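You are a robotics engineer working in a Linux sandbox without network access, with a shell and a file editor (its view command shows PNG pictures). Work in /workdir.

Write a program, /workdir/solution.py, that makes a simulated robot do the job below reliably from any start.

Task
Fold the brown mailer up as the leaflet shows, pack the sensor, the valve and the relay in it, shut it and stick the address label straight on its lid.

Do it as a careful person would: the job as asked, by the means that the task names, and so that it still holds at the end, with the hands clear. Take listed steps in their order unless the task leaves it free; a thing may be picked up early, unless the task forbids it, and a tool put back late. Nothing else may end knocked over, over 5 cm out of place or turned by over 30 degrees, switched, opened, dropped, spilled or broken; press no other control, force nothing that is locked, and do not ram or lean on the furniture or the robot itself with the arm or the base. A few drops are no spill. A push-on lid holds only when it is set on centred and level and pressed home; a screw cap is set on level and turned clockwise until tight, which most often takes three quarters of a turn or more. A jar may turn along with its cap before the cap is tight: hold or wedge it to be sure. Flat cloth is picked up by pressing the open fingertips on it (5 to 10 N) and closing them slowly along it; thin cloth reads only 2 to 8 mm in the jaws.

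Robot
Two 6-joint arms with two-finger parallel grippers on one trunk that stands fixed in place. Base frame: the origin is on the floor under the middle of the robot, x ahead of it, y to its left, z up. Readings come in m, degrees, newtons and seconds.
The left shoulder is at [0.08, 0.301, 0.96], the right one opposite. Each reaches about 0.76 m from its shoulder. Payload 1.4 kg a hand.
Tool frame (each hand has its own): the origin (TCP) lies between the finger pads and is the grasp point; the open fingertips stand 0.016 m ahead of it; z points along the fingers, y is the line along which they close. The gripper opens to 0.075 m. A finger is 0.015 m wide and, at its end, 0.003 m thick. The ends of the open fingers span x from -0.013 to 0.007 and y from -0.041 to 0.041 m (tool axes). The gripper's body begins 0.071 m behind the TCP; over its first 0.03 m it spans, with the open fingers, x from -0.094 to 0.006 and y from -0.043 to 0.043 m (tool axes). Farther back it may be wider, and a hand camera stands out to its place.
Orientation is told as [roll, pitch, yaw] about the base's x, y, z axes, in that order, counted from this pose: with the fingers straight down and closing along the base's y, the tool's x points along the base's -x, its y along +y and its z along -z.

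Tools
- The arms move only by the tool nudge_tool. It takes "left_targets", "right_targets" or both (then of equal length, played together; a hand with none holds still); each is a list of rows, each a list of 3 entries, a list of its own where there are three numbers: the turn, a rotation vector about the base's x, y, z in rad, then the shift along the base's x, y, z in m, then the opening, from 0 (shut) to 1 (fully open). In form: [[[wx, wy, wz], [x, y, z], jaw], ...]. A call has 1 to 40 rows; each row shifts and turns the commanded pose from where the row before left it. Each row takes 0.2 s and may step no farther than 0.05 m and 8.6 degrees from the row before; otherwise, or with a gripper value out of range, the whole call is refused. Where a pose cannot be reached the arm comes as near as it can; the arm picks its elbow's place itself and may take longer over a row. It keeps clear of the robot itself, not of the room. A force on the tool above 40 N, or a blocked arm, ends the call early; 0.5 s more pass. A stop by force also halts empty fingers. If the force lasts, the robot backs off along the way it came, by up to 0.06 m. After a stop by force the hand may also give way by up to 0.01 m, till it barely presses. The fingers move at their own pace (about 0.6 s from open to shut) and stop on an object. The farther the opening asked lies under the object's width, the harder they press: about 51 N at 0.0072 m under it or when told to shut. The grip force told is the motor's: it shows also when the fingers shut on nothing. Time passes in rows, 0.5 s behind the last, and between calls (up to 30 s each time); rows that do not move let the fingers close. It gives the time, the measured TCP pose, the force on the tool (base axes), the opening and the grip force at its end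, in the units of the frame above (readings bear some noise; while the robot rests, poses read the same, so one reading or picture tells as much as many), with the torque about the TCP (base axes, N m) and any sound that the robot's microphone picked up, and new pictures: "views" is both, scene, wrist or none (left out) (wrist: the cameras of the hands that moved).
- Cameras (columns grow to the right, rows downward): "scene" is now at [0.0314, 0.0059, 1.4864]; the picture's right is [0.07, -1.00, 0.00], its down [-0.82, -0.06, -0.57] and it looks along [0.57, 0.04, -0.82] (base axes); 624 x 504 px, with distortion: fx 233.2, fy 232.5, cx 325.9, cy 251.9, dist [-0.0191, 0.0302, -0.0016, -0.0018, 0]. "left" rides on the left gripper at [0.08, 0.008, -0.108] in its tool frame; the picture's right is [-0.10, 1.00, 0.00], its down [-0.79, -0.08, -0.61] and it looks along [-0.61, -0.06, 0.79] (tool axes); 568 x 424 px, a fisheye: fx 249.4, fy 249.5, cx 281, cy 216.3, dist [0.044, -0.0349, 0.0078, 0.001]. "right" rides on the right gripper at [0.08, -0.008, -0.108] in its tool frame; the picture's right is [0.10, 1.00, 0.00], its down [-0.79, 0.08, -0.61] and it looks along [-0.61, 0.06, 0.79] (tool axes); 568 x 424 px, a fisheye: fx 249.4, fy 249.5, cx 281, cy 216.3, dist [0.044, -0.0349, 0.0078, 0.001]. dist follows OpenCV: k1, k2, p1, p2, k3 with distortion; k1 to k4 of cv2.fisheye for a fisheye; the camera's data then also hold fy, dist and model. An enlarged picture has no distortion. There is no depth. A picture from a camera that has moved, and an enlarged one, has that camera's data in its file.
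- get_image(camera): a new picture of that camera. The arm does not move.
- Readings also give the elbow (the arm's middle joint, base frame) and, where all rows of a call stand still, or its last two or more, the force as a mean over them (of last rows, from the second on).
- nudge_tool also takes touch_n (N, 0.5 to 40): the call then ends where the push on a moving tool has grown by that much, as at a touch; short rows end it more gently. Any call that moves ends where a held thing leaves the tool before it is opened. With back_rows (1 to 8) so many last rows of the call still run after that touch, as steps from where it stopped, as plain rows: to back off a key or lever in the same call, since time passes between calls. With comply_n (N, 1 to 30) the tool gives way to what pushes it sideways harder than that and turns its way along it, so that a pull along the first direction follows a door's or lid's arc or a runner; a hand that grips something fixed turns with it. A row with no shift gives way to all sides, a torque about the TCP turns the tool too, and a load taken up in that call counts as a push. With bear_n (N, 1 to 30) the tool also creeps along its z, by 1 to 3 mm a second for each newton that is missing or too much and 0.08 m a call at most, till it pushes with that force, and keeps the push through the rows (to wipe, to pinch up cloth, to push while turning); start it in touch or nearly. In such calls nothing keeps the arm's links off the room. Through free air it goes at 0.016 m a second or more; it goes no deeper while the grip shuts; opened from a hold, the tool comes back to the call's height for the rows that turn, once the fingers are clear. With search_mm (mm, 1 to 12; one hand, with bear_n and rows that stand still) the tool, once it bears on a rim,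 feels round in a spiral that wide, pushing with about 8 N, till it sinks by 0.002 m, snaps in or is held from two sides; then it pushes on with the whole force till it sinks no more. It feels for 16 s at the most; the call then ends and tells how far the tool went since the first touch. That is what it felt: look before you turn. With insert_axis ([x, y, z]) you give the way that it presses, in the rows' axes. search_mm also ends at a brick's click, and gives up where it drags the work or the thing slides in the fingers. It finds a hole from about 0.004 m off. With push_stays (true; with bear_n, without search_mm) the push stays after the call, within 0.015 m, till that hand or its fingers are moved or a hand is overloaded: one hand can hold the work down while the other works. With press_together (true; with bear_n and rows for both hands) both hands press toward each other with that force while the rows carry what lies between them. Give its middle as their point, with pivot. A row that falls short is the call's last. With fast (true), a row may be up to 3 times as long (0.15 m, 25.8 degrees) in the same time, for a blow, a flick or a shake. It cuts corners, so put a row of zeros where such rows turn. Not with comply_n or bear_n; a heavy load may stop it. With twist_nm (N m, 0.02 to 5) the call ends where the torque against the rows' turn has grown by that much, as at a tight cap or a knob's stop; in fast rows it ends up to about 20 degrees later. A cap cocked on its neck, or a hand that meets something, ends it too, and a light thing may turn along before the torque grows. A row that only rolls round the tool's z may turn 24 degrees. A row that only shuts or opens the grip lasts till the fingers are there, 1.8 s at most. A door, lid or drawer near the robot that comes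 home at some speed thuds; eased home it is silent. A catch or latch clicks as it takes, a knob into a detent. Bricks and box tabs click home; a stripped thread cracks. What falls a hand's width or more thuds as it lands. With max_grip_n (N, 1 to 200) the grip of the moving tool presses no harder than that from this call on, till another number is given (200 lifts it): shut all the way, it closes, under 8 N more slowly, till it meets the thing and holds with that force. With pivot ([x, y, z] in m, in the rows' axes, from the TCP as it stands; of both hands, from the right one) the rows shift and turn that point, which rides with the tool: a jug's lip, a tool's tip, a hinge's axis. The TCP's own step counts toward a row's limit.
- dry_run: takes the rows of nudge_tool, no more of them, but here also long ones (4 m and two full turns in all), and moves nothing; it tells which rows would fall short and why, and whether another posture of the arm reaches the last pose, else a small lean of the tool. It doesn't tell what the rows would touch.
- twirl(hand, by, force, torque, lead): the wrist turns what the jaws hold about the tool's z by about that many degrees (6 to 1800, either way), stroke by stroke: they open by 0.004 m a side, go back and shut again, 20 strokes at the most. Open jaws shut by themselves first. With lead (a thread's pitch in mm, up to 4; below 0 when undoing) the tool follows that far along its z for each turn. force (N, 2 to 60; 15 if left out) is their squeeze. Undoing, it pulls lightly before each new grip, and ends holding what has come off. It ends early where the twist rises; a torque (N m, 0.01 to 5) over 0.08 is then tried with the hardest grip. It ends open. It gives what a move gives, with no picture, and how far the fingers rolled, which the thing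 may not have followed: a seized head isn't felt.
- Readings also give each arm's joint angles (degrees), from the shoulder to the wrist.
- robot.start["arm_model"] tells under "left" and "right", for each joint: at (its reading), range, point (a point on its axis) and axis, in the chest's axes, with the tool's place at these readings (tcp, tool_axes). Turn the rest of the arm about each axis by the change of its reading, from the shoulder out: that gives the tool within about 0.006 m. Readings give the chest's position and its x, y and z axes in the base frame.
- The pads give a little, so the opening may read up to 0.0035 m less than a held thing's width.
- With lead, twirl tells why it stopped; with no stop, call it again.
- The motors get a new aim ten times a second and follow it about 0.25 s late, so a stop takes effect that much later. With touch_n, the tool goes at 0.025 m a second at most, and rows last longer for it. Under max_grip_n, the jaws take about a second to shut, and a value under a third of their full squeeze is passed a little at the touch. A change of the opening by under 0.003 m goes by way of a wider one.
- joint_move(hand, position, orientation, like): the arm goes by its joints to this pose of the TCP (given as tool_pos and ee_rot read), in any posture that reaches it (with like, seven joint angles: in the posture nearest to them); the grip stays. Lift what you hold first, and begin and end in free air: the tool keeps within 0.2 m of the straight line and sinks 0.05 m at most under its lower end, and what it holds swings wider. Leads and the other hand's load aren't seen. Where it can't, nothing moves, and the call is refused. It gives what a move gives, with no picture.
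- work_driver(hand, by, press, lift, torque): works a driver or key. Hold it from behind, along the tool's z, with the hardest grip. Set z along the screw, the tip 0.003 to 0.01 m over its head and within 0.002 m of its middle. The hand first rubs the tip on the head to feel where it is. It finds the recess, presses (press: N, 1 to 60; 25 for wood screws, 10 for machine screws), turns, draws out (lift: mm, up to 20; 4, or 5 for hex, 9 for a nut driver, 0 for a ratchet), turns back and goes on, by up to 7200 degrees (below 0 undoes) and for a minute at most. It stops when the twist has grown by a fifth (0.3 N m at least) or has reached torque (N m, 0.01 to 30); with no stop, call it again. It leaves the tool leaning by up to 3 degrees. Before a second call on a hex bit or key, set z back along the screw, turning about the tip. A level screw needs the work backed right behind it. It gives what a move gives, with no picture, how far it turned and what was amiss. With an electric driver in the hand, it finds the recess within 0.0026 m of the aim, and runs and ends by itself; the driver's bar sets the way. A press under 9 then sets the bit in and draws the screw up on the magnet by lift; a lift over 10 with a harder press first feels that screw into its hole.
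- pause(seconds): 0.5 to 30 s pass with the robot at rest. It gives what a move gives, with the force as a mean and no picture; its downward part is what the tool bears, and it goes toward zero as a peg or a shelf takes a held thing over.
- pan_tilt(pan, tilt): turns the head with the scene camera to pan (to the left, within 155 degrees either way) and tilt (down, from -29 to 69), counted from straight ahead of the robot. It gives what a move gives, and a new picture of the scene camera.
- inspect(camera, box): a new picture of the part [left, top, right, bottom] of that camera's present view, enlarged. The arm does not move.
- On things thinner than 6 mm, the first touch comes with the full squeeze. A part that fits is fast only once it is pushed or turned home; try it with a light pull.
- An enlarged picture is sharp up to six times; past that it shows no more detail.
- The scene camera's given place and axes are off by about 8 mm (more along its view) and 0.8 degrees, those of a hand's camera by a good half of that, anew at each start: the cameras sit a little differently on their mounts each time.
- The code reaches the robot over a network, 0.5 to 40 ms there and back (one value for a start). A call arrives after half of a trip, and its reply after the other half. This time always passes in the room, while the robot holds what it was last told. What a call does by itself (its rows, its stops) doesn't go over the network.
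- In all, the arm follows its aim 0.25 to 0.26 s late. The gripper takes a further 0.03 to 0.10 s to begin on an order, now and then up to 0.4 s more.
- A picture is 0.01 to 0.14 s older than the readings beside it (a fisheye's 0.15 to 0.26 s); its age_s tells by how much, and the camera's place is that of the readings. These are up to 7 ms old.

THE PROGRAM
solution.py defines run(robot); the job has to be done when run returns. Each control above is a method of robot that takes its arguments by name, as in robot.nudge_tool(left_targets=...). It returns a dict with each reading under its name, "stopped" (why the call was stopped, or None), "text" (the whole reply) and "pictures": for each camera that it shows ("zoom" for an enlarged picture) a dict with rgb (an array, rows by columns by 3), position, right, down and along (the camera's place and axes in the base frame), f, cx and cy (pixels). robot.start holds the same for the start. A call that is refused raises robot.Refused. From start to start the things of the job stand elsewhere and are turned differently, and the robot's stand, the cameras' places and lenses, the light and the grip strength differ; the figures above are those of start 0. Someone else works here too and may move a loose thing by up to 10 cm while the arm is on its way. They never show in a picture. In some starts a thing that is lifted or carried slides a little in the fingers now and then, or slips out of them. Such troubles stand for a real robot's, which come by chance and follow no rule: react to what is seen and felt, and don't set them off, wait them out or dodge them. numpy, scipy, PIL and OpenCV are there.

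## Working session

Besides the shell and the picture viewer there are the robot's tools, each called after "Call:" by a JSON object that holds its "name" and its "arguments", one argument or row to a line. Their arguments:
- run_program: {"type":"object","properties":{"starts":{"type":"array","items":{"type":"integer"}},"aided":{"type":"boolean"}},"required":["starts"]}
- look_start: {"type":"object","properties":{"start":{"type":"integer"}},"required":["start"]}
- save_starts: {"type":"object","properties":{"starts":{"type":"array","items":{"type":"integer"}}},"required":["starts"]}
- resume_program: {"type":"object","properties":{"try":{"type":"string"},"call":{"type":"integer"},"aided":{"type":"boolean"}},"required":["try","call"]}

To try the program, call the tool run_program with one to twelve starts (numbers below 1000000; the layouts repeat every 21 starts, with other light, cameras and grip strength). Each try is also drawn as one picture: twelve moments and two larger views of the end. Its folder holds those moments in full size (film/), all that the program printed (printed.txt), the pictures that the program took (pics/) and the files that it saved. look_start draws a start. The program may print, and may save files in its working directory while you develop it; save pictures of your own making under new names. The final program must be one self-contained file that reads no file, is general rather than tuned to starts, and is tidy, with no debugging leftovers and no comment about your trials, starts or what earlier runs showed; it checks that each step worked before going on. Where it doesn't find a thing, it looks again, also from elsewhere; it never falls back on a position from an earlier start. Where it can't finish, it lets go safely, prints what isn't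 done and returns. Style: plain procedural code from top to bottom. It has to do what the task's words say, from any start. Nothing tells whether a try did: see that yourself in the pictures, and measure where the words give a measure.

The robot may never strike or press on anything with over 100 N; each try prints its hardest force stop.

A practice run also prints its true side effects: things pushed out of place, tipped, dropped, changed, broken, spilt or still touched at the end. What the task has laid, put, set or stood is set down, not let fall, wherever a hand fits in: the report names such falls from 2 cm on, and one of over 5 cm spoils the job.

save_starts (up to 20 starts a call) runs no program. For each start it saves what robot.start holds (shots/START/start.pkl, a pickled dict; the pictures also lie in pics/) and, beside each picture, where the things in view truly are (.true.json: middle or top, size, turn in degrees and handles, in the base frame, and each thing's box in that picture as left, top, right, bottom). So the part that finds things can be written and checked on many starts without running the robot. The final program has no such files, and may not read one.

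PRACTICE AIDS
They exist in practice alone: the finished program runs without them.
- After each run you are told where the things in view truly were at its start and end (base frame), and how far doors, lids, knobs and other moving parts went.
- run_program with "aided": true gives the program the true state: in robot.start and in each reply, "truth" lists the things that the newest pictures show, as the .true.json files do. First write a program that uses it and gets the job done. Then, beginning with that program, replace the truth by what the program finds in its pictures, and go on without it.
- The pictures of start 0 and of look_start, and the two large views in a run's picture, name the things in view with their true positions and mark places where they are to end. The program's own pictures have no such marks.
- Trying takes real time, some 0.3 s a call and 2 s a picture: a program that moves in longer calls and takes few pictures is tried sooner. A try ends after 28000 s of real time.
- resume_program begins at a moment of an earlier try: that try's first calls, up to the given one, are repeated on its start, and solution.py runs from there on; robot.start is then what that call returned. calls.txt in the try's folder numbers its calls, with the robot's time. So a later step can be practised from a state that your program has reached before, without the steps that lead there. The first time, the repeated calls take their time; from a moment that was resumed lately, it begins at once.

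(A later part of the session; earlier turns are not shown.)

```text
truly, parts that move: brown mailer left inner wall turns from 90 (shut) to 0 (open) degrees: 0 at the start, 0 to 107.9 on the way, 93 at the end; brown mailer left wall top turns from 90 (shut) to 0 (open) degrees: 0 at the start, 0 to 99.3 on the way, 86.3 at the end; brown mailer left front ear turns from 90 (shut) to 0 (open) degrees: -0 at the start, -77.4 to 172 on the way, 89.5 at the end; brown mailer left outer wall turns from 90 (shut) to 0 (open) degrees: -0 at the start, -0 to 90.4 on the way, 89.5 at the end; brown mailer left back ear turns from 90 (shut) to 0 (open) degrees: 0 at the start, 0 to 172 on the way, 89.5 at the end; brown mailer front wall turns from 90 (shut) to 0 (open) degrees: 0 at the start, 0 to 161.2 on the way, 85.2 at the end; brown mailer right inner wall turns from 90 (shut) to 0 (open) degrees: 0 at the start, -0.1 to 114.9 on the way, 85.6 at the end; brown mailer back wall turns from 90 (shut) to 0 (open) degrees: -0 at the start, -0.3 to 91.2 on the way, 84.9 at the end
477 Trouble: the lid does not stay shut
558 The label lies 3 mm and 0.4 degrees off its place.

start 26: the program ran to its end; ended at 928 s after 494 calls; force stops 0; side effects: none; picture: runs/070_start26/film.png
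truly, at the start (base frame, m): brown mailer middle [0.375, -0.156, 0.741], turned -58.0 degrees; sensor middle [0.358, 0.171, 0.748], turned 119.0 degrees; brown mailer inside top [0.378, -0.154, 0.743], turned -58.0 degrees; valve middle [0.507, 0.277, 0.749], turned -22.0 degrees; relay middle [0.504, 0.167, 0.75], turned 134.0 degrees; address label middle [0.546, -0.409, 0.815], turned -54.0 degrees; brown mailer front wall middle [0.297, -0.204, 0.741], turned to 0.0 degrees (shut 90.0, open 0.0); brown mailer right front ear middle [0.36, -0.302, 0.741], turned to -0.0 degrees (shut 90.0, open 0.0); brown mailer right outer wall middle [0.441, -0.263, 0.741], turned to -0.0 degrees (shut 90.0, open 0.0); brown mailer left front ear middle [0.237, -0.105, 0.741], turned to -0.0 degrees (shut 90.0, open 0.0); brown mailer right wall top middle [0.46, -0.293, 0.741], turned to 0.0 degrees (shut 90.0, open 0.0); brown mailer back wall middle [0.452, -0.107, 0.741], turned to -0.0 degrees (shut 90.0, open 0.0); brown mailer left outer wall middle [0.308, -0.049, 0.741], turned to -0.0 degrees (shut 90.0, open 0.0); brown mailer right back ear middle [0.513, -0.207, 0.741], turned to 0.0 degrees (shut 90.0, open 0.0); brown mailer right inner wall middle [0.479, -0.323, 0.741], turned to 0.0 degrees (shut 90.0, open 0.0); brown mailer left wall top middle [0.289, -0.019, 0.741], turned to 0.0 degrees (shut 90.0, open 0.0)
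truly, at the end (base frame, m): brown mailer middle [0.388, -0.015, 0.741], turned -93.0 degrees; address label middle [0.389, -0.037, 0.805], turned -92.0 degrees; brown mailer right wall top middle [0.383, -0.105, 0.807], turned to 87.5 degrees (shut 90.0, open 0.0); label feeder middle [0.576, -0.387, 0.777], turned -54.0 degrees; brown mailer right front ear middle [0.349, -0.103, 0.774], turned to 89.5 degrees (shut 90.0, open 0.0); brown mailer right outer wall middle [0.383, -0.108, 0.774], turned to 89.5 degrees (shut 90.0, open 0.0); brown mailer right inner wall middle [0.383, -0.101, 0.775], turned to 91.8 degrees (shut 90.0, open 0.0); brown mailer right lid wing middle [0.392, -0.097, 0.78], turned to 92.0 degrees (shut 90.0, open 0.0); brown mailer right back ear middle [0.419, -0.107, 0.775], turned to 89.6 degrees (shut 90.0, open 0.0); brown mailer left wall top middle [0.393, 0.075, 0.807], turned to 86.3 degrees (shut 90.0, open 0.0); brown mailer left front ear middle [0.36, 0.077, 0.774], turned to 89.5 degrees (shut 90.0, open 0.0); brown mailer left outer wall middle [0.393, 0.078, 0.774], turned to 89.6 degrees (shut 90.0, open 0.0); brown mailer left inner wall middle [0.393, 0.071, 0.775], turned to 93.0 degrees (shut 90.0, open 0.0); brown mailer left lid wing middle [0.402, 0.067, 0.78], turned to 89.3 degrees (shut 90.0, open 0.0); brown mailer left back ear middle [0.429, 0.073, 0.775], turned to 89.6 degrees (shut 90.0, open 0.0); brown mailer lid middle [0.397, -0.016, 0.804], turned to 98.2 degrees (shut 90.0, open 0.0)
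truly, parts that move: brown mailer front wall turns from 90 (shut) to 0 (open) degrees: 0 at the start, 0 to 161.9 on the way, 88.1 at the end; brown mailer right front ear turns from 90 (shut) to 0 (open) degrees: -0 at the start, -78.8 to 172 on the way, 89.5 at the end; brown mailer right outer wall turns from 90 (shut) to 0 (open) degrees: -0 at the start, -0 to 90.4 on the way, 89.5 at the end; brown mailer left front ear turns from 90 (shut) to 0 (open) degrees: -0 at the start, -78.8 to 172 on the way, 89.5 at the end; brown mailer right wall top turns from 90 (shut) to 0 (open) degrees: 0 at the start, 0 to 90.5 on the way, 87.5 at the end; brown mailer back wall turns from 90 (shut) to 0 (open) degrees: -0 at the start, -1 to 91.2 on the way, 84 at the end; brown mailer left outer wall turns from 90 (shut) to 0 (open) degrees: -0 at the start, -0.1 to 90.4 on the way, 89.6 at the end; brown mailer right back ear turns from 90 (shut) to 0 (open) degrees: 0 at the start, 0 to 172 on the way, 89.6 at the end
494 The label lies 6 mm and 0.8 degrees off its place.

start 44: the program ran to its end; ended at 990 s after 514 calls; force stops 0; side effects: none; picture: runs/070_start44/film.png
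truly, at the start (base frame, m): brown mailer middle [0.354, 0.08, 0.741], turned -106.0 degrees; sensor middle [0.54, 0.234, 0.748], turned 23.0 degrees; brown mailer inside top [0.358, 0.079, 0.743], turned -106.0 degrees; valve middle [0.318, 0.438, 0.749], turned -50.0 degrees; relay middle [0.483, 0.371, 0.75], turned -16.0 degrees; address label middle [0.435, -0.265, 0.815], turned -116.0 degrees; brown mailer left front ear middle [0.3, 0.217, 0.741], turned to -0.0 degrees (shut 90.0, open 0.0); brown mailer left wall top middle [0.399, 0.236, 0.741], turned to 0.0 degrees (shut 90.0, open 0.0); brown mailer left inner wall middle [0.409, 0.27, 0.741], turned to 0.0 degrees (shut 90.0, open 0.0); brown mailer left outer wall middle [0.389, 0.201, 0.741], turned to -0.0 degrees (shut 90.0, open 0.0); label feeder middle [0.469, -0.281, 0.777], turned -116.0 degrees; brown mailer front wall middle [0.267, 0.105, 0.741], turned to 0.0 degrees (shut 90.0, open 0.0); brown mailer left back ear middle [0.473, 0.167, 0.741], turned to 0.0 degrees (shut 90.0, open 0.0); brown mailer back wall middle [0.442, 0.055, 0.741], turned to -0.0 degrees (shut 90.0, open 0.0); brown mailer left lid wing middle [0.558, 0.132, 0.741], turned to 0.0 degrees (shut 90.0, open 0.0); brown mailer right inner wall middle [0.3, -0.109, 0.741], turned to 0.0 degrees (shut 90.0, open 0.0)
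truly, at the end (base frame, m): brown mailer middle [0.389, 0.016, 0.741], turned -90.0 degrees; address label middle [0.388, 0.001, 0.806], turned -89.0 degrees; label feeder middle [0.47, -0.281, 0.777], turned -116.0 degrees; brown mailer left wall top middle [0.389, 0.106, 0.807], turned to 88.2 degrees (shut 90.0, open 0.0); brown mailer left front ear middle [0.354, 0.106, 0.774], turned to 89.5 degrees (shut 90.0, open 0.0); brown mailer left outer wall middle [0.389, 0.11, 0.774], turned to 89.6 degrees (shut 90.0, open 0.0); brown mailer left inner wall middle [0.389, 0.102, 0.775], turned to 91.2 degrees (shut 90.0, open 0.0); brown mailer left lid wing middle [0.391, 0.097, 0.78], turned to 91.9 degrees (shut 90.0, open 0.0); brown mailer right wall top middle [0.389, -0.074, 0.807], turned to 88.7 degrees (shut 90.0, open 0.0); brown mailer right front ear middle [0.355, -0.074, 0.774], turned to 89.5 degrees (shut 90.0, open 0.0); brown mailer right outer wall middle [0.389, -0.078, 0.774], turned to 89.6 degrees (shut 90.0, open 0.0); brown mailer right inner wall middle [0.389, -0.07, 0.775], turned to 90.7 degrees (shut 90.0, open 0.0); brown mailer right lid wing middle [0.392, -0.065, 0.78], turned to 91.6 degrees (shut 90.0, open 0.0); brown mailer front wall middle [0.328, 0.016, 0.774], turned to 86.7 degrees (shut 90.0, open 0.0); brown mailer tuck flap middle [0.333, 0.016, 0.773], turned to 86.6 degrees (shut 90.0, open 0.0); brown mailer lid middle [0.391, 0.016, 0.804], turned to 92.7 degrees (shut 90.0, open 0.0)
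truly, parts that move: brown mailer left front ear turns from 90 (shut) to 0 (open) degrees: -0 at the start, -78.8 to 172 on the way, 89.5 at the end; brown mailer left wall top turns from 90 (shut) to 0 (open) degrees: 0 at the start, 0 to 90.6 on the way, 88.2 at the end; brown mailer left inner wall turns from 90 (shut) to 0 (open) degrees: 0 at the start, 0 to 110.5 on the way, 91.2 at the end; brown mailer left outer wall turns from 90 (shut) to 0 (open) degrees: -0 at the start, -0 to 90.4 on the way, 89.6 at the end; brown mailer front wall turns from 90 (shut) to 0 (open) degrees: 0 at the start, 0 to 162 on the way, 86.7 at the end; brown mailer left back ear turns from 90 (shut) to 0 (open) degrees: 0 at the start, 0 to 172 on the way, 89.5 at the end; brown mailer back wall turns from 90 (shut) to 0 (open) degrees: -0 at the start, -1 to 91.2 on the way, 89.6 at the end; brown mailer left lid wing turns from 90 (shut) to 0 (open) degrees: 0 at the start, 0 to 172 on the way, 91.9 at the end
514 The label lies 3 mm and 1.2 degrees off its place.

start 58: the program ran to its end; ended at 898 s after 472 calls; force stops 0; side effects: none; picture: runs/070_start58/film.png
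truly, at the start (base frame, m): brown mailer middle [0.309, 0.081, 0.741], turned -77.0 degrees; sensor middle [0.476, 0.338, 0.748], turned -85.0 degrees; brown mailer inside top [0.313, 0.082, 0.743], turned -77.0 degrees; valve middle [0.293, 0.368, 0.749], turned 66.0 degrees; relay middle [0.398, 0.353, 0.75], turned -64.0 degrees; address label middle [0.533, -0.23, 0.815], turned -115.0 degrees; brown mailer front wall middle [0.221, 0.06, 0.741], turned to 0.0 degrees (shut 90.0, open 0.0); brown mailer right front ear middle [0.249, -0.053, 0.741], turned to -0.0 degrees (shut 90.0, open 0.0); brown mailer right outer wall middle [0.339, -0.042, 0.741], turned to -0.0 degrees (shut 90.0, open 0.0); brown mailer right wall top middle [0.347, -0.076, 0.741], turned to 0.0 degrees (shut 90.0, open 0.0); brown mailer left inner wall middle [0.263, 0.273, 0.741], turned to 0.0 degrees (shut 90.0, open 0.0); brown mailer right inner wall middle [0.355, -0.111, 0.741], turned to 0.0 degrees (shut 90.0, open 0.0); brown mailer left wall top middle [0.272, 0.238, 0.741], turned to 0.0 degrees (shut 90.0, open 0.0); brown mailer back wall middle [0.398, 0.102, 0.741], turned to -0.0 degrees (shut 90.0, open 0.0); brown mailer right back ear middle [0.424, -0.011, 0.741], turned to 0.0 degrees (shut 90.0, open 0.0); brown mailer left back ear middle [0.37, 0.215, 0.741], turned to 0.0 degrees (shut 90.0, open 0.0)
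truly, at the end (base frame, m): brown mailer middle [0.396, 0.002, 0.741], turned -95.0 degrees; address label middle [0.411, -0.011, 0.806], turned -94.0 degrees; brown mailer left wall top middle [0.403, 0.092, 0.807], turned to 87.8 degrees (shut 90.0, open 0.0); brown mailer left front ear middle [0.37, 0.095, 0.773], turned to 89.5 degrees (shut 90.0, open 0.0); brown mailer right wall top middle [0.388, -0.087, 0.807], turned to 86.4 degrees (shut 90.0, open 0.0); brown mailer left outer wall middle [0.403, 0.096, 0.774], turned to 89.6 degrees (shut 90.0, open 0.0); brown mailer left inner wall middle [0.403, 0.089, 0.775], turned to 91.6 degrees (shut 90.0, open 0.0); brown mailer right front ear middle [0.356, -0.085, 0.773], turned to 89.5 degrees (shut 90.0, open 0.0); brown mailer left lid wing middle [0.411, 0.084, 0.78], turned to 89.2 degrees (shut 90.0, open 0.0); brown mailer right outer wall middle [0.388, -0.091, 0.774], turned to 89.6 degrees (shut 90.0, open 0.0); label feeder middle [0.567, -0.246, 0.777], turned -115.0 degrees; brown mailer right inner wall middle [0.389, -0.084, 0.775], turned to 93.0 degrees (shut 90.0, open 0.0); brown mailer left back ear middle [0.439, 0.089, 0.775], turned to 89.5 degrees (shut 90.0, open 0.0); brown mailer right lid wing middle [0.398, -0.079, 0.78], turned to 91.4 degrees (shut 90.0, open 0.0); brown mailer right back ear middle [0.424, -0.09, 0.775], turned to 89.5 degrees (shut 90.0, open 0.0); brown mailer front wall middle [0.337, 0.007, 0.774], turned to 89.7 degrees (shut 90.0, open 0.0)
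truly, parts that move: brown mailer front wall turns from 90 (shut) to 0 (open) degrees: 0 at the start, 0 to 161.9 on the way, 89.7 at the end; brown mailer right front ear turns from 90 (shut) to 0 (open) degrees: -0 at the start, -78.8 to 172 on the way, 89.5 at the end; brown mailer right outer wall turns from 90 (shut) to 0 (open) degrees: -0 at the start, -0 to 90.4 on the way, 89.6 at the end; brown mailer right wall top turns from 90 (shut) to 0 (open) degrees: 0 at the start, 0 to 98.4 on the way, 86.4 at the end; brown mailer left inner wall turns from 90 (shut) to 0 (open) degrees: 0 at the start, 0 to 111.2 on the way, 91.6 at the end; brown mailer right inner wall turns from 90 (shut) to 0 (open) degrees: 0 at the start, 0 to 113.1 on the way, 93 at the end; brown mailer left wall top turns from 90 (shut) to 0 (open) degrees: 0 at the start, 0 to 88.5 on the way, 87.8 at the end; brown mailer back wall turns from 90 (shut) to 0 (open) degrees: -0 at the start, -0.1 to 91.2 on the way, 84.2 at the end
472 The label lies 12 mm and 0.8 degrees off its place.

start 60: the program ran to its end; ended at 941 s after 492 calls; force stops 0; side effects: none; picture: runs/070_start60/film.png
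truly, at the start (base frame, m): brown mailer middle [0.328, 0.038, 0.741], turned -60.0 degrees; sensor middle [0.407, 0.38, 0.748], turned 40.0 degrees; brown mailer inside top [0.332, 0.04, 0.743], turned -60.0 degrees; valve middle [0.319, 0.337, 0.749], turned -57.0 degrees; relay middle [0.505, 0.307, 0.75], turned -98.0 degrees; address label middle [0.465, -0.396, 0.815], turned -53.0 degrees; brown mailer front wall middle [0.249, -0.008, 0.741], turned to 0.0 degrees (shut 90.0, open 0.0); brown mailer right front ear middle [0.308, -0.108, 0.741], turned to -0.0 degrees (shut 90.0, open 0.0); brown mailer left inner wall middle [0.23, 0.209, 0.741], turned to 0.0 degrees (shut 90.0, open 0.0); brown mailer left wall top middle [0.248, 0.178, 0.741], turned to -0.0 degrees (shut 90.0, open 0.0); brown mailer left back ear middle [0.349, 0.183, 0.741], turned to 0.0 degrees (shut 90.0, open 0.0); brown mailer right outer wall middle [0.391, -0.072, 0.741], turned to -0.0 degrees (shut 90.0, open 0.0); brown mailer left front ear middle [0.192, 0.094, 0.741], turned to -0.0 degrees (shut 90.0, open 0.0); brown mailer left outer wall middle [0.266, 0.147, 0.741], turned to -0.0 degrees (shut 90.0, open 0.0); brown mailer right wall top middle [0.409, -0.103, 0.741], turned to 0.0 degrees (shut 90.0, open 0.0); brown mailer left lid wing middle [0.433, 0.22, 0.741], turned to 0.0 degrees (shut 90.0, open 0.0)
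truly, at the end (base frame, m): brown mailer middle [0.391, -0.016, 0.741], turned -93.0 degrees; address label middle [0.39, -0.029, 0.806], turned -92.0 degrees; label feeder middle [0.495, -0.373, 0.777], turned -53.0 degrees; brown mailer right wall top middle [0.387, -0.106, 0.806], turned to 93.0 degrees (shut 90.0, open 0.0); brown mailer right front ear middle [0.352, -0.104, 0.775], turned to 89.5 degrees (shut 90.0, open 0.0); brown mailer left wall top middle [0.395, 0.075, 0.807], turned to 87.2 degrees (shut 90.0, open 0.0); brown mailer left front ear middle [0.36, 0.076, 0.775], turned to 89.5 degrees (shut 90.0, open 0.0); brown mailer right outer wall middle [0.387, -0.109, 0.774], turned to 89.6 degrees (shut 90.0, open 0.0); brown mailer right inner wall middle [0.387, -0.102, 0.774], turned to 86.3 degrees (shut 90.0, open 0.0); brown mailer left outer wall middle [0.395, 0.078, 0.774], turned to 89.6 degrees (shut 90.0, open 0.0); brown mailer right lid wing middle [0.392, -0.097, 0.78], turned to 91.5 degrees (shut 90.0, open 0.0); brown mailer left inner wall middle [0.395, 0.071, 0.775], turned to 92.1 degrees (shut 90.0, open 0.0); brown mailer left lid wing middle [0.399, 0.066, 0.78], turned to 89.1 degrees (shut 90.0, open 0.0); brown mailer right back ear middle [0.421, -0.107, 0.774], turned to 89.5 degrees (shut 90.0, open 0.0); brown mailer left back ear middle [0.429, 0.073, 0.774], turned to 89.5 degrees (shut 90.0, open 0.0); brown mailer front wall middle [0.329, -0.013, 0.774], turned to 85.1 degrees (shut 90.0, open 0.0)
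truly, parts that move: brown mailer front wall turns from 90 (shut) to 0 (open) degrees: 0 at the start, 0 to 161.7 on the way, 85.1 at the end; brown mailer right front ear turns from 90 (shut) to 0 (open) degrees: -0 at the start, -78.9 to 172 on the way, 89.5 at the end; brown mailer left inner wall turns from 90 (shut) to 0 (open) degrees: 0 at the start, 0 to 111.7 on the way, 92.1 at the end; brown mailer left wall top turns from 90 (shut) to 0 (open) degrees: -0 at the start, -0 to 99.2 on the way, 87.2 at the end; brown mailer left back ear turns from 90 (shut) to 0 (open) degrees: 0 at the start, 0 to 172 on the way, 89.5 at the end; brown mailer right outer wall turns from 90 (shut) to 0 (open) degrees: -0 at the start, -0.1 to 90.4 on the way, 89.6 at the end; brown mailer left front ear turns from 90 (shut) to 0 (open) degrees: -0 at the start, -78.9 to 172 on the way, 89.5 at the end; brown mailer left outer wall turns from 90 (shut) to 0 (open) degrees: -0 at the start, -0 to 90.4 on the way, 89.6 at the end
492 The label lies 6 mm and 0.5 degrees off its place.

start 45: the program ran to its end; ended at 1072 s after 556 calls; force stops 0; side effects: none; picture: runs/070_start45/film.png
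truly, at the start (base frame, m): brown mailer middle [0.54, -0.035, 0.742], turned 41.0 degrees; sensor middle [0.515, 0.316, 0.748], turned 94.0 degrees; brown mailer inside top [0.537, -0.032, 0.743], turned 41.0 degrees; valve middle [0.604, 0.206, 0.749], turned 36.0 degrees; relay middle [0.438, 0.277, 0.75], turned 106.0 degrees; address label middle [0.356, -0.446, 0.815], turned -78.0 degrees; brown mailer left inner wall middle [0.39, -0.163, 0.742], turned to 0.0 degrees (shut 90.0, open 0.0); brown mailer left back ear middle [0.393, -0.042, 0.742], turned to -0.0 degrees (shut 90.0, open 0.0); brown mailer left wall top middle [0.417, -0.14, 0.741], turned to 0.0 degrees (shut 90.0, open 0.0); brown mailer left outer wall middle [0.444, -0.117, 0.742], turned to -0.0 degrees (shut 90.0, open 0.0); brown mailer left lid wing middle [0.341, 0.034, 0.742], turned to 0.1 degrees (shut 90.0, open 0.0); brown mailer left front ear middle [0.51, -0.179, 0.742], turned to -0.0 degrees (shut 90.0, open 0.0); brown mailer back wall middle [0.48, 0.034, 0.742], turned to -0.0 degrees (shut 90.0, open 0.0); brown mailer lid middle [0.422, 0.103, 0.742], turned to 0.0 degrees (shut 90.0, open 0.0); brown mailer tuck flap middle [0.366, 0.168, 0.742], turned to 0.0 degrees (shut 90.0, open 0.0); brown mailer front wall middle [0.599, -0.105, 0.742], turned to 0.0 degrees (shut 90.0, open 0.0)
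truly, at the end (base frame, m): brown mailer middle [0.387, -0.016, 0.741], turned -97.0 degrees; sensor middle [0.395, -0.016, 0.751], turned -11.0 degrees; brown mailer inside top [0.391, -0.016, 0.743], turned -97.0 degrees; valve middle [0.39, 0.038, 0.752], turned -7.0 degrees; relay middle [0.382, -0.072, 0.753], turned -9.0 degrees; address label middle [0.356, -0.446, 0.815], turned -78.0 degrees; label feeder middle [0.393, -0.438, 0.777], turned -78.0 degrees; brown mailer right lid wing middle [0.402, -0.1, 0.855], turned to 91.7 degrees (shut 90.0, open 0.0); brown mailer right wall top middle [0.376, -0.105, 0.807], turned to 88.3 degrees (shut 90.0, open 0.0); brown mailer right outer wall middle [0.375, -0.109, 0.774], turned to 89.6 degrees (shut 90.0, open 0.0); brown mailer right inner wall middle [0.376, -0.102, 0.775], turned to 91.0 degrees (shut 90.0, open 0.0); brown mailer left wall top middle [0.398, 0.074, 0.807], turned to 87.3 degrees (shut 90.0, open 0.0); brown mailer left lid wing middle [0.422, 0.063, 0.855], turned to 89.0 degrees (shut 90.0, open 0.0); brown mailer left outer wall middle [0.399, 0.077, 0.774], turned to 89.6 degrees (shut 90.0, open 0.0); brown mailer tuck flap middle [0.393, -0.017, 0.93], turned to 44.8 degrees (shut 90.0, open 0.0); brown mailer left inner wall middle [0.398, 0.07, 0.775], turned to 92.0 degrees (shut 90.0, open 0.0)
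truly, parts that move: brown mailer left inner wall turns from 90 (shut) to 0 (open) degrees: 0 at the start, 0 to 110.3 on the way, 92 at the end; brown mailer left back ear turns from 90 (shut) to 0 (open) degrees: -0 at the start, -0 to 172 on the way, 89.5 at the end; brown mailer left wall top turns from 90 (shut) to 0 (open) degrees: 0 at the start, -0.1 to 98.6 on the way, 87.3 at the end; brown mailer left outer wall turns from 90 (shut) to 0 (open) degrees: -0 at the start, -0 to 90.4 on the way, 89.6 at the end; brown mailer left lid wing turns from 90 (shut) to 0 (open) degrees: 0.1 at the start, 0.1 to 172 on the way, 89 at the end; brown mailer left front ear turns from 90 (shut) to 0 (open) degrees: -0 at the start, -78.8 to 172 on the way, 89.5 at the end; brown mailer back wall turns from 90 (shut) to 0 (open) degrees: -0 at the start, -0.8 to 91.2 on the way, 84.9 at the end; brown mailer lid turns from 90 (shut) to 0 (open) degrees: 0 at the start, -20.7 to 92 on the way, 22.7 at the end
458 Trouble: the lid does not stay shut
518 Trouble: the lid does not come down
554 Trouble: the lid does not stay tipped
FAILED in shutting the lid call 554

start 63: the program ran to its end; ended at 875 s after 452 calls; force stops 0; side effects: none; picture: runs/070_start63/film.png
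truly, at the start (base frame, m): brown mailer middle [0.409, 0.076, 0.741], turned -54.0 degrees; sensor middle [0.376, 0.499, 0.748], turned 24.0 degrees; brown mailer inside top [0.413, 0.078, 0.743], turned -54.0 degrees; valve middle [0.571, 0.357, 0.749], turned 37.0 degrees; relay middle [0.295, 0.419, 0.75], turned 100.0 degrees; address label middle [0.511, -0.193, 0.815], turned -111.0 degrees; brown mailer left inner wall middle [0.293, 0.235, 0.741], turned to 0.0 degrees (shut 90.0, open 0.0); brown mailer left wall top middle [0.314, 0.207, 0.741], turned to 0.0 degrees (shut 90.0, open 0.0); brown mailer left back ear middle [0.413, 0.223, 0.741], turned to 0.0 degrees (shut 90.0, open 0.0); brown mailer left outer wall middle [0.335, 0.178, 0.741], turned to -0.0 degrees (shut 90.0, open 0.0); brown mailer left lid wing middle [0.493, 0.269, 0.741], turned to 0.0 degrees (shut 90.0, open 0.0); brown mailer left front ear middle [0.268, 0.116, 0.741], turned to -0.0 degrees (shut 90.0, open 0.0); brown mailer back wall middle [0.483, 0.13, 0.741], turned to -0.0 degrees (shut 90.0, open 0.0); label feeder middle [0.546, -0.206, 0.777], turned -111.0 degrees; brown mailer lid middle [0.556, 0.183, 0.741], turned to -0.0 degrees (shut 90.0, open 0.0); brown mailer front wall middle [0.336, 0.022, 0.741], turned to 0.0 degrees (shut 90.0, open 0.0)
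truly, at the end (base frame, m): brown mailer middle [0.396, 0.0, 0.741], turned -89.0 degrees; address label middle [0.4, -0.008, 0.805], turned -89.0 degrees; brown mailer left wall top middle [0.395, 0.091, 0.807], turned to 86.2 degrees (shut 90.0, open 0.0); brown mailer left front ear middle [0.36, 0.09, 0.774], turned to 89.5 degrees (shut 90.0, open 0.0); brown mailer left outer wall middle [0.395, 0.094, 0.774], turned to 89.5 degrees (shut 90.0, open 0.0); brown mailer left inner wall middle [0.395, 0.087, 0.775], turned to 93.2 degrees (shut 90.0, open 0.0); brown mailer left lid wing middle [0.403, 0.083, 0.78], turned to 89.2 degrees (shut 90.0, open 0.0); brown mailer right wall top middle [0.397, -0.09, 0.807], turned to 88.1 degrees (shut 90.0, open 0.0); brown mailer left back ear middle [0.431, 0.091, 0.775], turned to 89.5 degrees (shut 90.0, open 0.0); brown mailer right front ear middle [0.363, -0.09, 0.774], turned to 89.5 degrees (shut 90.0, open 0.0); brown mailer right outer wall middle [0.397, -0.093, 0.774], turned to 89.5 degrees (shut 90.0, open 0.0); label feeder middle [0.546, -0.206, 0.777], turned -111.0 degrees; brown mailer right inner wall middle [0.397, -0.086, 0.775], turned to 91.2 degrees (shut 90.0, open 0.0); brown mailer right lid wing middle [0.406, -0.081, 0.78], turned to 91.4 degrees (shut 90.0, open 0.0); brown mailer right back ear middle [0.433, -0.089, 0.775], turned to 89.5 degrees (shut 90.0, open 0.0); brown mailer front wall middle [0.335, -0.001, 0.774], turned to 87.2 degrees (shut 90.0, open 0.0)
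truly, parts that move: brown mailer left inner wall turns from 90 (shut) to 0 (open) degrees: 0 at the start, 0 to 112.3 on the way, 93.2 at the end; brown mailer left wall top turns from 90 (shut) to 0 (open) degrees: 0 at the start, 0 to 90.6 on the way, 86.2 at the end; brown mailer left back ear turns from 90 (shut) to 0 (open) degrees: 0 at the start, 0 to 172 on the way, 89.5 at the end; brown mailer left outer wall turns from 90 (shut) to 0 (open) degrees: -0 at the start, -0 to 90.4 on the way, 89.5 at the end; brown mailer left lid wing turns from 90 (shut) to 0 (open) degrees: 0 at the start, 0 to 172 on the way, 89.2 at the end; brown mailer left front ear turns from 90 (shut) to 0 (open) degrees: -0 at the start, -78.9 to 172 on the way, 89.5 at the end; brown mailer back wall turns from 90 (shut) to 0 (open) degrees: -0 at the start, -0.2 to 91.2 on the way, 84 at the end; brown mailer lid turns from 90 (shut) to 0 (open) degrees: -0 at the start, -25.1 to 98.2 on the way, 98.2 at the end
452 The label lies 9 mm and 0.0 degrees off its place.

start 54: the program ran to its end; ended at 930 s after 499 calls; force stops 0; side effects: none; picture: runs/070_start54/film.png
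truly, at the start (base frame, m): brown mailer middle [0.434, -0.038, 0.741], turned -122.0 degrees; sensor middle [0.343, 0.166, 0.748], turned 138.0 degrees; brown mailer inside top [0.438, -0.04, 0.743], turned -122.0 degrees; valve middle [0.352, 0.286, 0.749], turned 103.0 degrees; relay middle [0.612, 0.298, 0.75], turned 16.0 degrees; address label middle [0.389, -0.476, 0.815], turned -60.0 degrees; brown mailer right front ear middle [0.296, -0.089, 0.741], turned to -0.0 degrees (shut 90.0, open 0.0); brown mailer right outer wall middle [0.368, -0.145, 0.741], turned to -0.0 degrees (shut 90.0, open 0.0); brown mailer right wall top middle [0.349, -0.175, 0.741], turned to 0.0 degrees (shut 90.0, open 0.0); brown mailer right inner wall middle [0.33, -0.205, 0.741], turned to 0.0 degrees (shut 90.0, open 0.0); brown mailer front wall middle [0.357, 0.01, 0.741], turned to 0.0 degrees (shut 90.0, open 0.0); brown mailer right back ear middle [0.449, -0.184, 0.741], turned to 0.0 degrees (shut 90.0, open 0.0); brown mailer left front ear middle [0.419, 0.108, 0.741], turned to -0.0 degrees (shut 90.0, open 0.0); brown mailer back wall middle [0.512, -0.086, 0.741], turned to -0.0 degrees (shut 90.0, open 0.0); brown mailer left outer wall middle [0.501, 0.069, 0.741], turned to -0.0 degrees (shut 90.0, open 0.0); brown mailer right lid wing middle [0.533, -0.224, 0.741], turned to 0.0 degrees (shut 90.0, open 0.0)
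truly, at the end (base frame, m): brown mailer middle [0.388, -0.029, 0.741], turned -87.0 degrees; address label middle [0.392, -0.046, 0.805], turned -87.0 degrees; label feeder middle [0.422, -0.458, 0.777], turned -60.0 degrees; brown mailer right wall top middle [0.393, -0.119, 0.807], turned to 87.8 degrees (shut 90.0, open 0.0); brown mailer right front ear middle [0.357, -0.121, 0.775], turned to 89.5 degrees (shut 90.0, open 0.0); brown mailer right outer wall middle [0.393, -0.123, 0.774], turned to 89.5 degrees (shut 90.0, open 0.0); brown mailer right inner wall middle [0.392, -0.115, 0.775], turned to 91.6 degrees (shut 90.0, open 0.0); brown mailer right lid wing middle [0.401, -0.11, 0.78], turned to 91.5 degrees (shut 90.0, open 0.0); brown mailer left wall top middle [0.384, 0.061, 0.807], turned to 88.0 degrees (shut 90.0, open 0.0); brown mailer right back ear middle [0.429, -0.118, 0.775], turned to 89.5 degrees (shut 90.0, open 0.0); brown mailer left front ear middle [0.348, 0.059, 0.775], turned to 89.5 degrees (shut 90.0, open 0.0); brown mailer left outer wall middle [0.384, 0.064, 0.774], turned to 89.5 degrees (shut 90.0, open 0.0); brown mailer left inner wall middle [0.384, 0.057, 0.775], turned to 91.3 degrees (shut 90.0, open 0.0); brown mailer left lid wing middle [0.393, 0.054, 0.78], turned to 89.1 degrees (shut 90.0, open 0.0); brown mailer left back ear middle [0.42, 0.063, 0.775], turned to 89.5 degrees (shut 90.0, open 0.0); brown mailer front wall middle [0.326, -0.032, 0.774], turned to 84.2 degrees (shut 90.0, open 0.0)
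truly, parts that move: brown mailer right front ear turns from 90 (shut) to 0 (open) degrees: -0 at the start, -78.4 to 172 on the way, 89.5 at the end; brown mailer right outer wall turns from 90 (shut) to 0 (open) degrees: -0 at the start, -0 to 90.4 on the way, 89.5 at the end; brown mailer right wall top turns from 90 (shut) to 0 (open) degrees: 0 at the start, 0 to 90.7 on the way, 87.8 at the end; brown mailer right inner wall turns from 90 (shut) to 0 (open) degrees: 0 at the start, 0 to 115.2 on the way, 91.6 at the end; brown mailer front wall turns from 90 (shut) to 0 (open) degrees: 0 at the start, 0 to 161.5 on the way, 84.2 at the end; brown mailer right back ear turns from 90 (shut) to 0 (open) degrees: 0 at the start, 0 to 172 on the way, 89.5 at the end; brown mailer left front ear turns from 90 (shut) to 0 (open) degrees: -0 at the start, -78.4 to 172 on the way, 89.5 at the end; brown mailer back wall turns from 90 (shut) to 0 (open) degrees: -0 at the start, -0.2 to 91.2 on the way, 84.1 at the end
499 The label lies 4 mm and 0.3 degrees off its place.

start 48: the program ran to its end; ended at 1050 s after 550 calls; force stops 0; side effects: none; picture: runs/070_start48/film.png
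truly, at the start (base frame, m): brown mailer middle [0.448, -0.119, 0.741], turned 51.0 degrees; sensor middle [0.36, 0.202, 0.748], turned 98.0 degrees; brown mailer inside top [0.445, -0.116, 0.743], turned 51.0 degrees; valve middle [0.519, 0.158, 0.749], turned 111.0 degrees; relay middle [0.578, 0.236, 0.75], turned -174.0 degrees; address label middle [0.571, -0.378, 0.815], turned -83.0 degrees; brown mailer left outer wall middle [0.368, -0.216, 0.741], turned to -0.0 degrees (shut 90.0, open 0.0); brown mailer left wall top middle [0.345, -0.244, 0.741], turned to 0.0 degrees (shut 90.0, open 0.0); brown mailer left back ear middle [0.305, -0.152, 0.741], turned to 0.0 degrees (shut 90.0, open 0.0); brown mailer left inner wall middle [0.323, -0.271, 0.741], turned to 0.0 degrees (shut 90.0, open 0.0); brown mailer left front ear middle [0.444, -0.266, 0.741], turned to -0.0 degrees (shut 90.0, open 0.0); brown mailer back wall middle [0.377, -0.061, 0.741], turned to -0.0 degrees (shut 90.0, open 0.0); brown mailer left lid wing middle [0.24, -0.086, 0.741], turned to 0.0 degrees (shut 90.0, open 0.0); brown mailer front wall middle [0.519, -0.177, 0.741], turned to 0.0 degrees (shut 90.0, open 0.0); brown mailer lid middle [0.307, -0.004, 0.741], turned to -0.0 degrees (shut 90.0, open 0.0); brown mailer right back ear middle [0.452, 0.028, 0.741], turned to 0.0 degrees (shut 90.0, open 0.0)
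truly, at the end (base frame, m): brown mailer middle [0.404, -0.018, 0.741], turned -91.0 degrees; address label middle [0.404, -0.047, 0.806], turned -92.0 degrees; brown mailer right wall top middle [0.402, -0.109, 0.807], turned to 85.0 degrees (shut 90.0, open 0.0); brown mailer right front ear middle [0.366, -0.108, 0.775], turned to 89.5 degrees (shut 90.0, open 0.0); brown mailer right outer wall middle [0.402, -0.112, 0.774], turned to 89.6 degrees (shut 90.0, open 0.0); brown mailer right inner wall middle [0.402, -0.105, 0.775], turned to 94.3 degrees (shut 90.0, open 0.0); brown mailer right lid wing middle [0.408, -0.1, 0.78], turned to 90.8 degrees (shut 90.0, open 0.0); brown mailer right back ear middle [0.437, -0.109, 0.774], turned to 89.5 degrees (shut 90.0, open 0.0); label feeder middle [0.608, -0.373, 0.777], turned -83.0 degrees; brown mailer left wall top middle [0.406, 0.072, 0.807], turned to 87.0 degrees (shut 90.0, open 0.0); brown mailer left front ear middle [0.37, 0.072, 0.775], turned to 89.5 degrees (shut 90.0, open 0.0); brown mailer left outer wall middle [0.406, 0.075, 0.774], turned to 89.5 degrees (shut 90.0, open 0.0); brown mailer left inner wall middle [0.406, 0.068, 0.775], turned to 92.3 degrees (shut 90.0, open 0.0); brown mailer left lid wing middle [0.411, 0.064, 0.78], turned to 89.2 degrees (shut 90.0, open 0.0); brown mailer left back ear middle [0.44, 0.071, 0.774], turned to 89.5 degrees (shut 90.0, open 0.0); brown mailer front wall middle [0.342, -0.017, 0.774], turned to 84.2 degrees (shut 90.0, open 0.0)
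truly, parts that move: brown mailer left outer wall turns from 90 (shut) to 0 (open) degrees: -0 at the start, -0.1 to 90.4 on the way, 89.5 at the end; brown mailer left wall top turns from 90 (shut) to 0 (open) degrees: 0 at the start, -0.1 to 99.5 on the way, 87 at the end; brown mailer left back ear turns from 90 (shut) to 0 (open) degrees: 0 at the start, 0 to 172 on the way, 89.5 at the end; brown mailer left inner wall turns from 90 (shut) to 0 (open) degrees: 0 at the start, 0 to 109.2 on the way, 92.3 at the end; brown mailer left front ear turns from 90 (shut) to 0 (open) degrees: -0 at the start, -78.7 to 172 on the way, 89.5 at the end; brown mailer back wall turns from 90 (shut) to 0 (open) degrees: -0 at the start, -0.2 to 91.2 on the way, 86.5 at the end; brown mailer left lid wing turns from 90 (shut) to 0 (open) degrees: 0 at the start, 0 to 172 on the way, 89.2 at the end; brown mailer front wall turns from 90 (shut) to 0 (open) degrees: 0 at the start, 0 to 161.7 on the way, 84.2 at the end
550 The label lies 11 mm and 0.5 degrees off its place.

start 34: the program ran to its end; ended at 946 s after 503 calls; force stops 0; side effects: none; picture: runs/070_start34/film.png
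truly, at the start (base frame, m): brown mailer middle [0.437, -0.119, 0.741], turned -72.0 degrees; sensor middle [0.412, 0.259, 0.748], turned -90.0 degrees; brown mailer inside top [0.441, -0.118, 0.743], turned -72.0 degrees; valve middle [0.555, 0.149, 0.749], turned 92.0 degrees; relay middle [0.506, 0.235, 0.75], turned -4.0 degrees; address label middle [0.588, -0.373, 0.815], turned -112.0 degrees; brown mailer front wall middle [0.351, -0.146, 0.741], turned to 0.0 degrees (shut 90.0, open 0.0); brown mailer left front ear middle [0.316, -0.035, 0.741], turned to -0.0 degrees (shut 90.0, open 0.0); brown mailer right front ear middle [0.387, -0.257, 0.741], turned to -0.0 degrees (shut 90.0, open 0.0); brown mailer left outer wall middle [0.399, 0.001, 0.741], turned to -0.0 degrees (shut 90.0, open 0.0); brown mailer right outer wall middle [0.476, -0.239, 0.741], turned to -0.0 degrees (shut 90.0, open 0.0); brown mailer left wall top middle [0.388, 0.035, 0.741], turned to 0.0 degrees (shut 90.0, open 0.0); brown mailer right wall top middle [0.487, -0.273, 0.741], turned to 0.0 degrees (shut 90.0, open 0.0); brown mailer left inner wall middle [0.378, 0.069, 0.741], turned to 0.0 degrees (shut 90.0, open 0.0); brown mailer back wall middle [0.525, -0.091, 0.741], turned to -0.0 degrees (shut 90.0, open 0.0); brown mailer right inner wall middle [0.497, -0.307, 0.741], turned to 0.0 degrees (shut 90.0, open 0.0)
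truly, at the end (base frame, m): brown mailer middle [0.385, -0.022, 0.741], turned -90.0 degrees; address label middle [0.387, -0.036, 0.805], turned -90.0 degrees; brown mailer right wall top middle [0.384, -0.112, 0.807], turned to 88.7 degrees (shut 90.0, open 0.0); brown mailer right front ear middle [0.349, -0.112, 0.775], turned to 89.5 degrees (shut 90.0, open 0.0); brown mailer right outer wall middle [0.384, -0.115, 0.774], turned to 89.5 degrees (shut 90.0, open 0.0); brown mailer right inner wall middle [0.384, -0.108, 0.775], turned to 90.7 degrees (shut 90.0, open 0.0); brown mailer right lid wing middle [0.393, -0.103, 0.78], turned to 91.4 degrees (shut 90.0, open 0.0); brown mailer right back ear middle [0.42, -0.112, 0.775], turned to 89.5 degrees (shut 90.0, open 0.0); brown mailer left wall top middle [0.385, 0.069, 0.807], turned to 87.7 degrees (shut 90.0, open 0.0); brown mailer left front ear middle [0.349, 0.069, 0.775], turned to 89.5 degrees (shut 90.0, open 0.0); brown mailer left outer wall middle [0.385, 0.072, 0.774], turned to 89.5 degrees (shut 90.0, open 0.0); brown mailer left inner wall middle [0.385, 0.065, 0.775], turned to 91.7 degrees (shut 90.0, open 0.0); brown mailer left lid wing middle [0.394, 0.06, 0.78], turned to 90.7 degrees (shut 90.0, open 0.0); brown mailer left back ear middle [0.421, 0.068, 0.775], turned to 89.5 degrees (shut 90.0, open 0.0); label feeder middle [0.623, -0.387, 0.777], turned -112.0 degrees; brown mailer front wall middle [0.323, -0.021, 0.774], turned to 84.3 degrees (shut 90.0, open 0.0)
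truly, parts that move: brown mailer front wall turns from 90 (shut) to 0 (open) degrees: 0 at the start, 0 to 161.5 on the way, 84.3 at the end; brown mailer left front ear turns from 90 (shut) to 0 (open) degrees: -0 at the start, -78.3 to 172 on the way, 89.5 at the end; brown mailer right front ear turns from 90 (shut) to 0 (open) degrees: -0 at the start, -78.3 to 172 on the way, 89.5 at the end; brown mailer left outer wall turns from 90 (shut) to 0 (open) degrees: -0 at the start, -0 to 90.5 on the way, 89.5 at the end; brown mailer right outer wall turns from 90 (shut) to 0 (open) degrees: -0 at the start, -0 to 90.4 on the way, 89.5 at the end; brown mailer left wall top turns from 90 (shut) to 0 (open) degrees: 0 at the start, 0 to 99.3 on the way, 87.7 at the end; brown mailer right wall top turns from 90 (shut) to 0 (open) degrees: 0 at the start, 0 to 90.3 on the way, 88.7 at the end; brown mailer left inner wall turns from 90 (shut) to 0 (open) degrees: 0 at the start, 0 to 110.9 on the way, 91.7 at the end
503 The label lies 5 mm and 0.5 degrees off its place.
```

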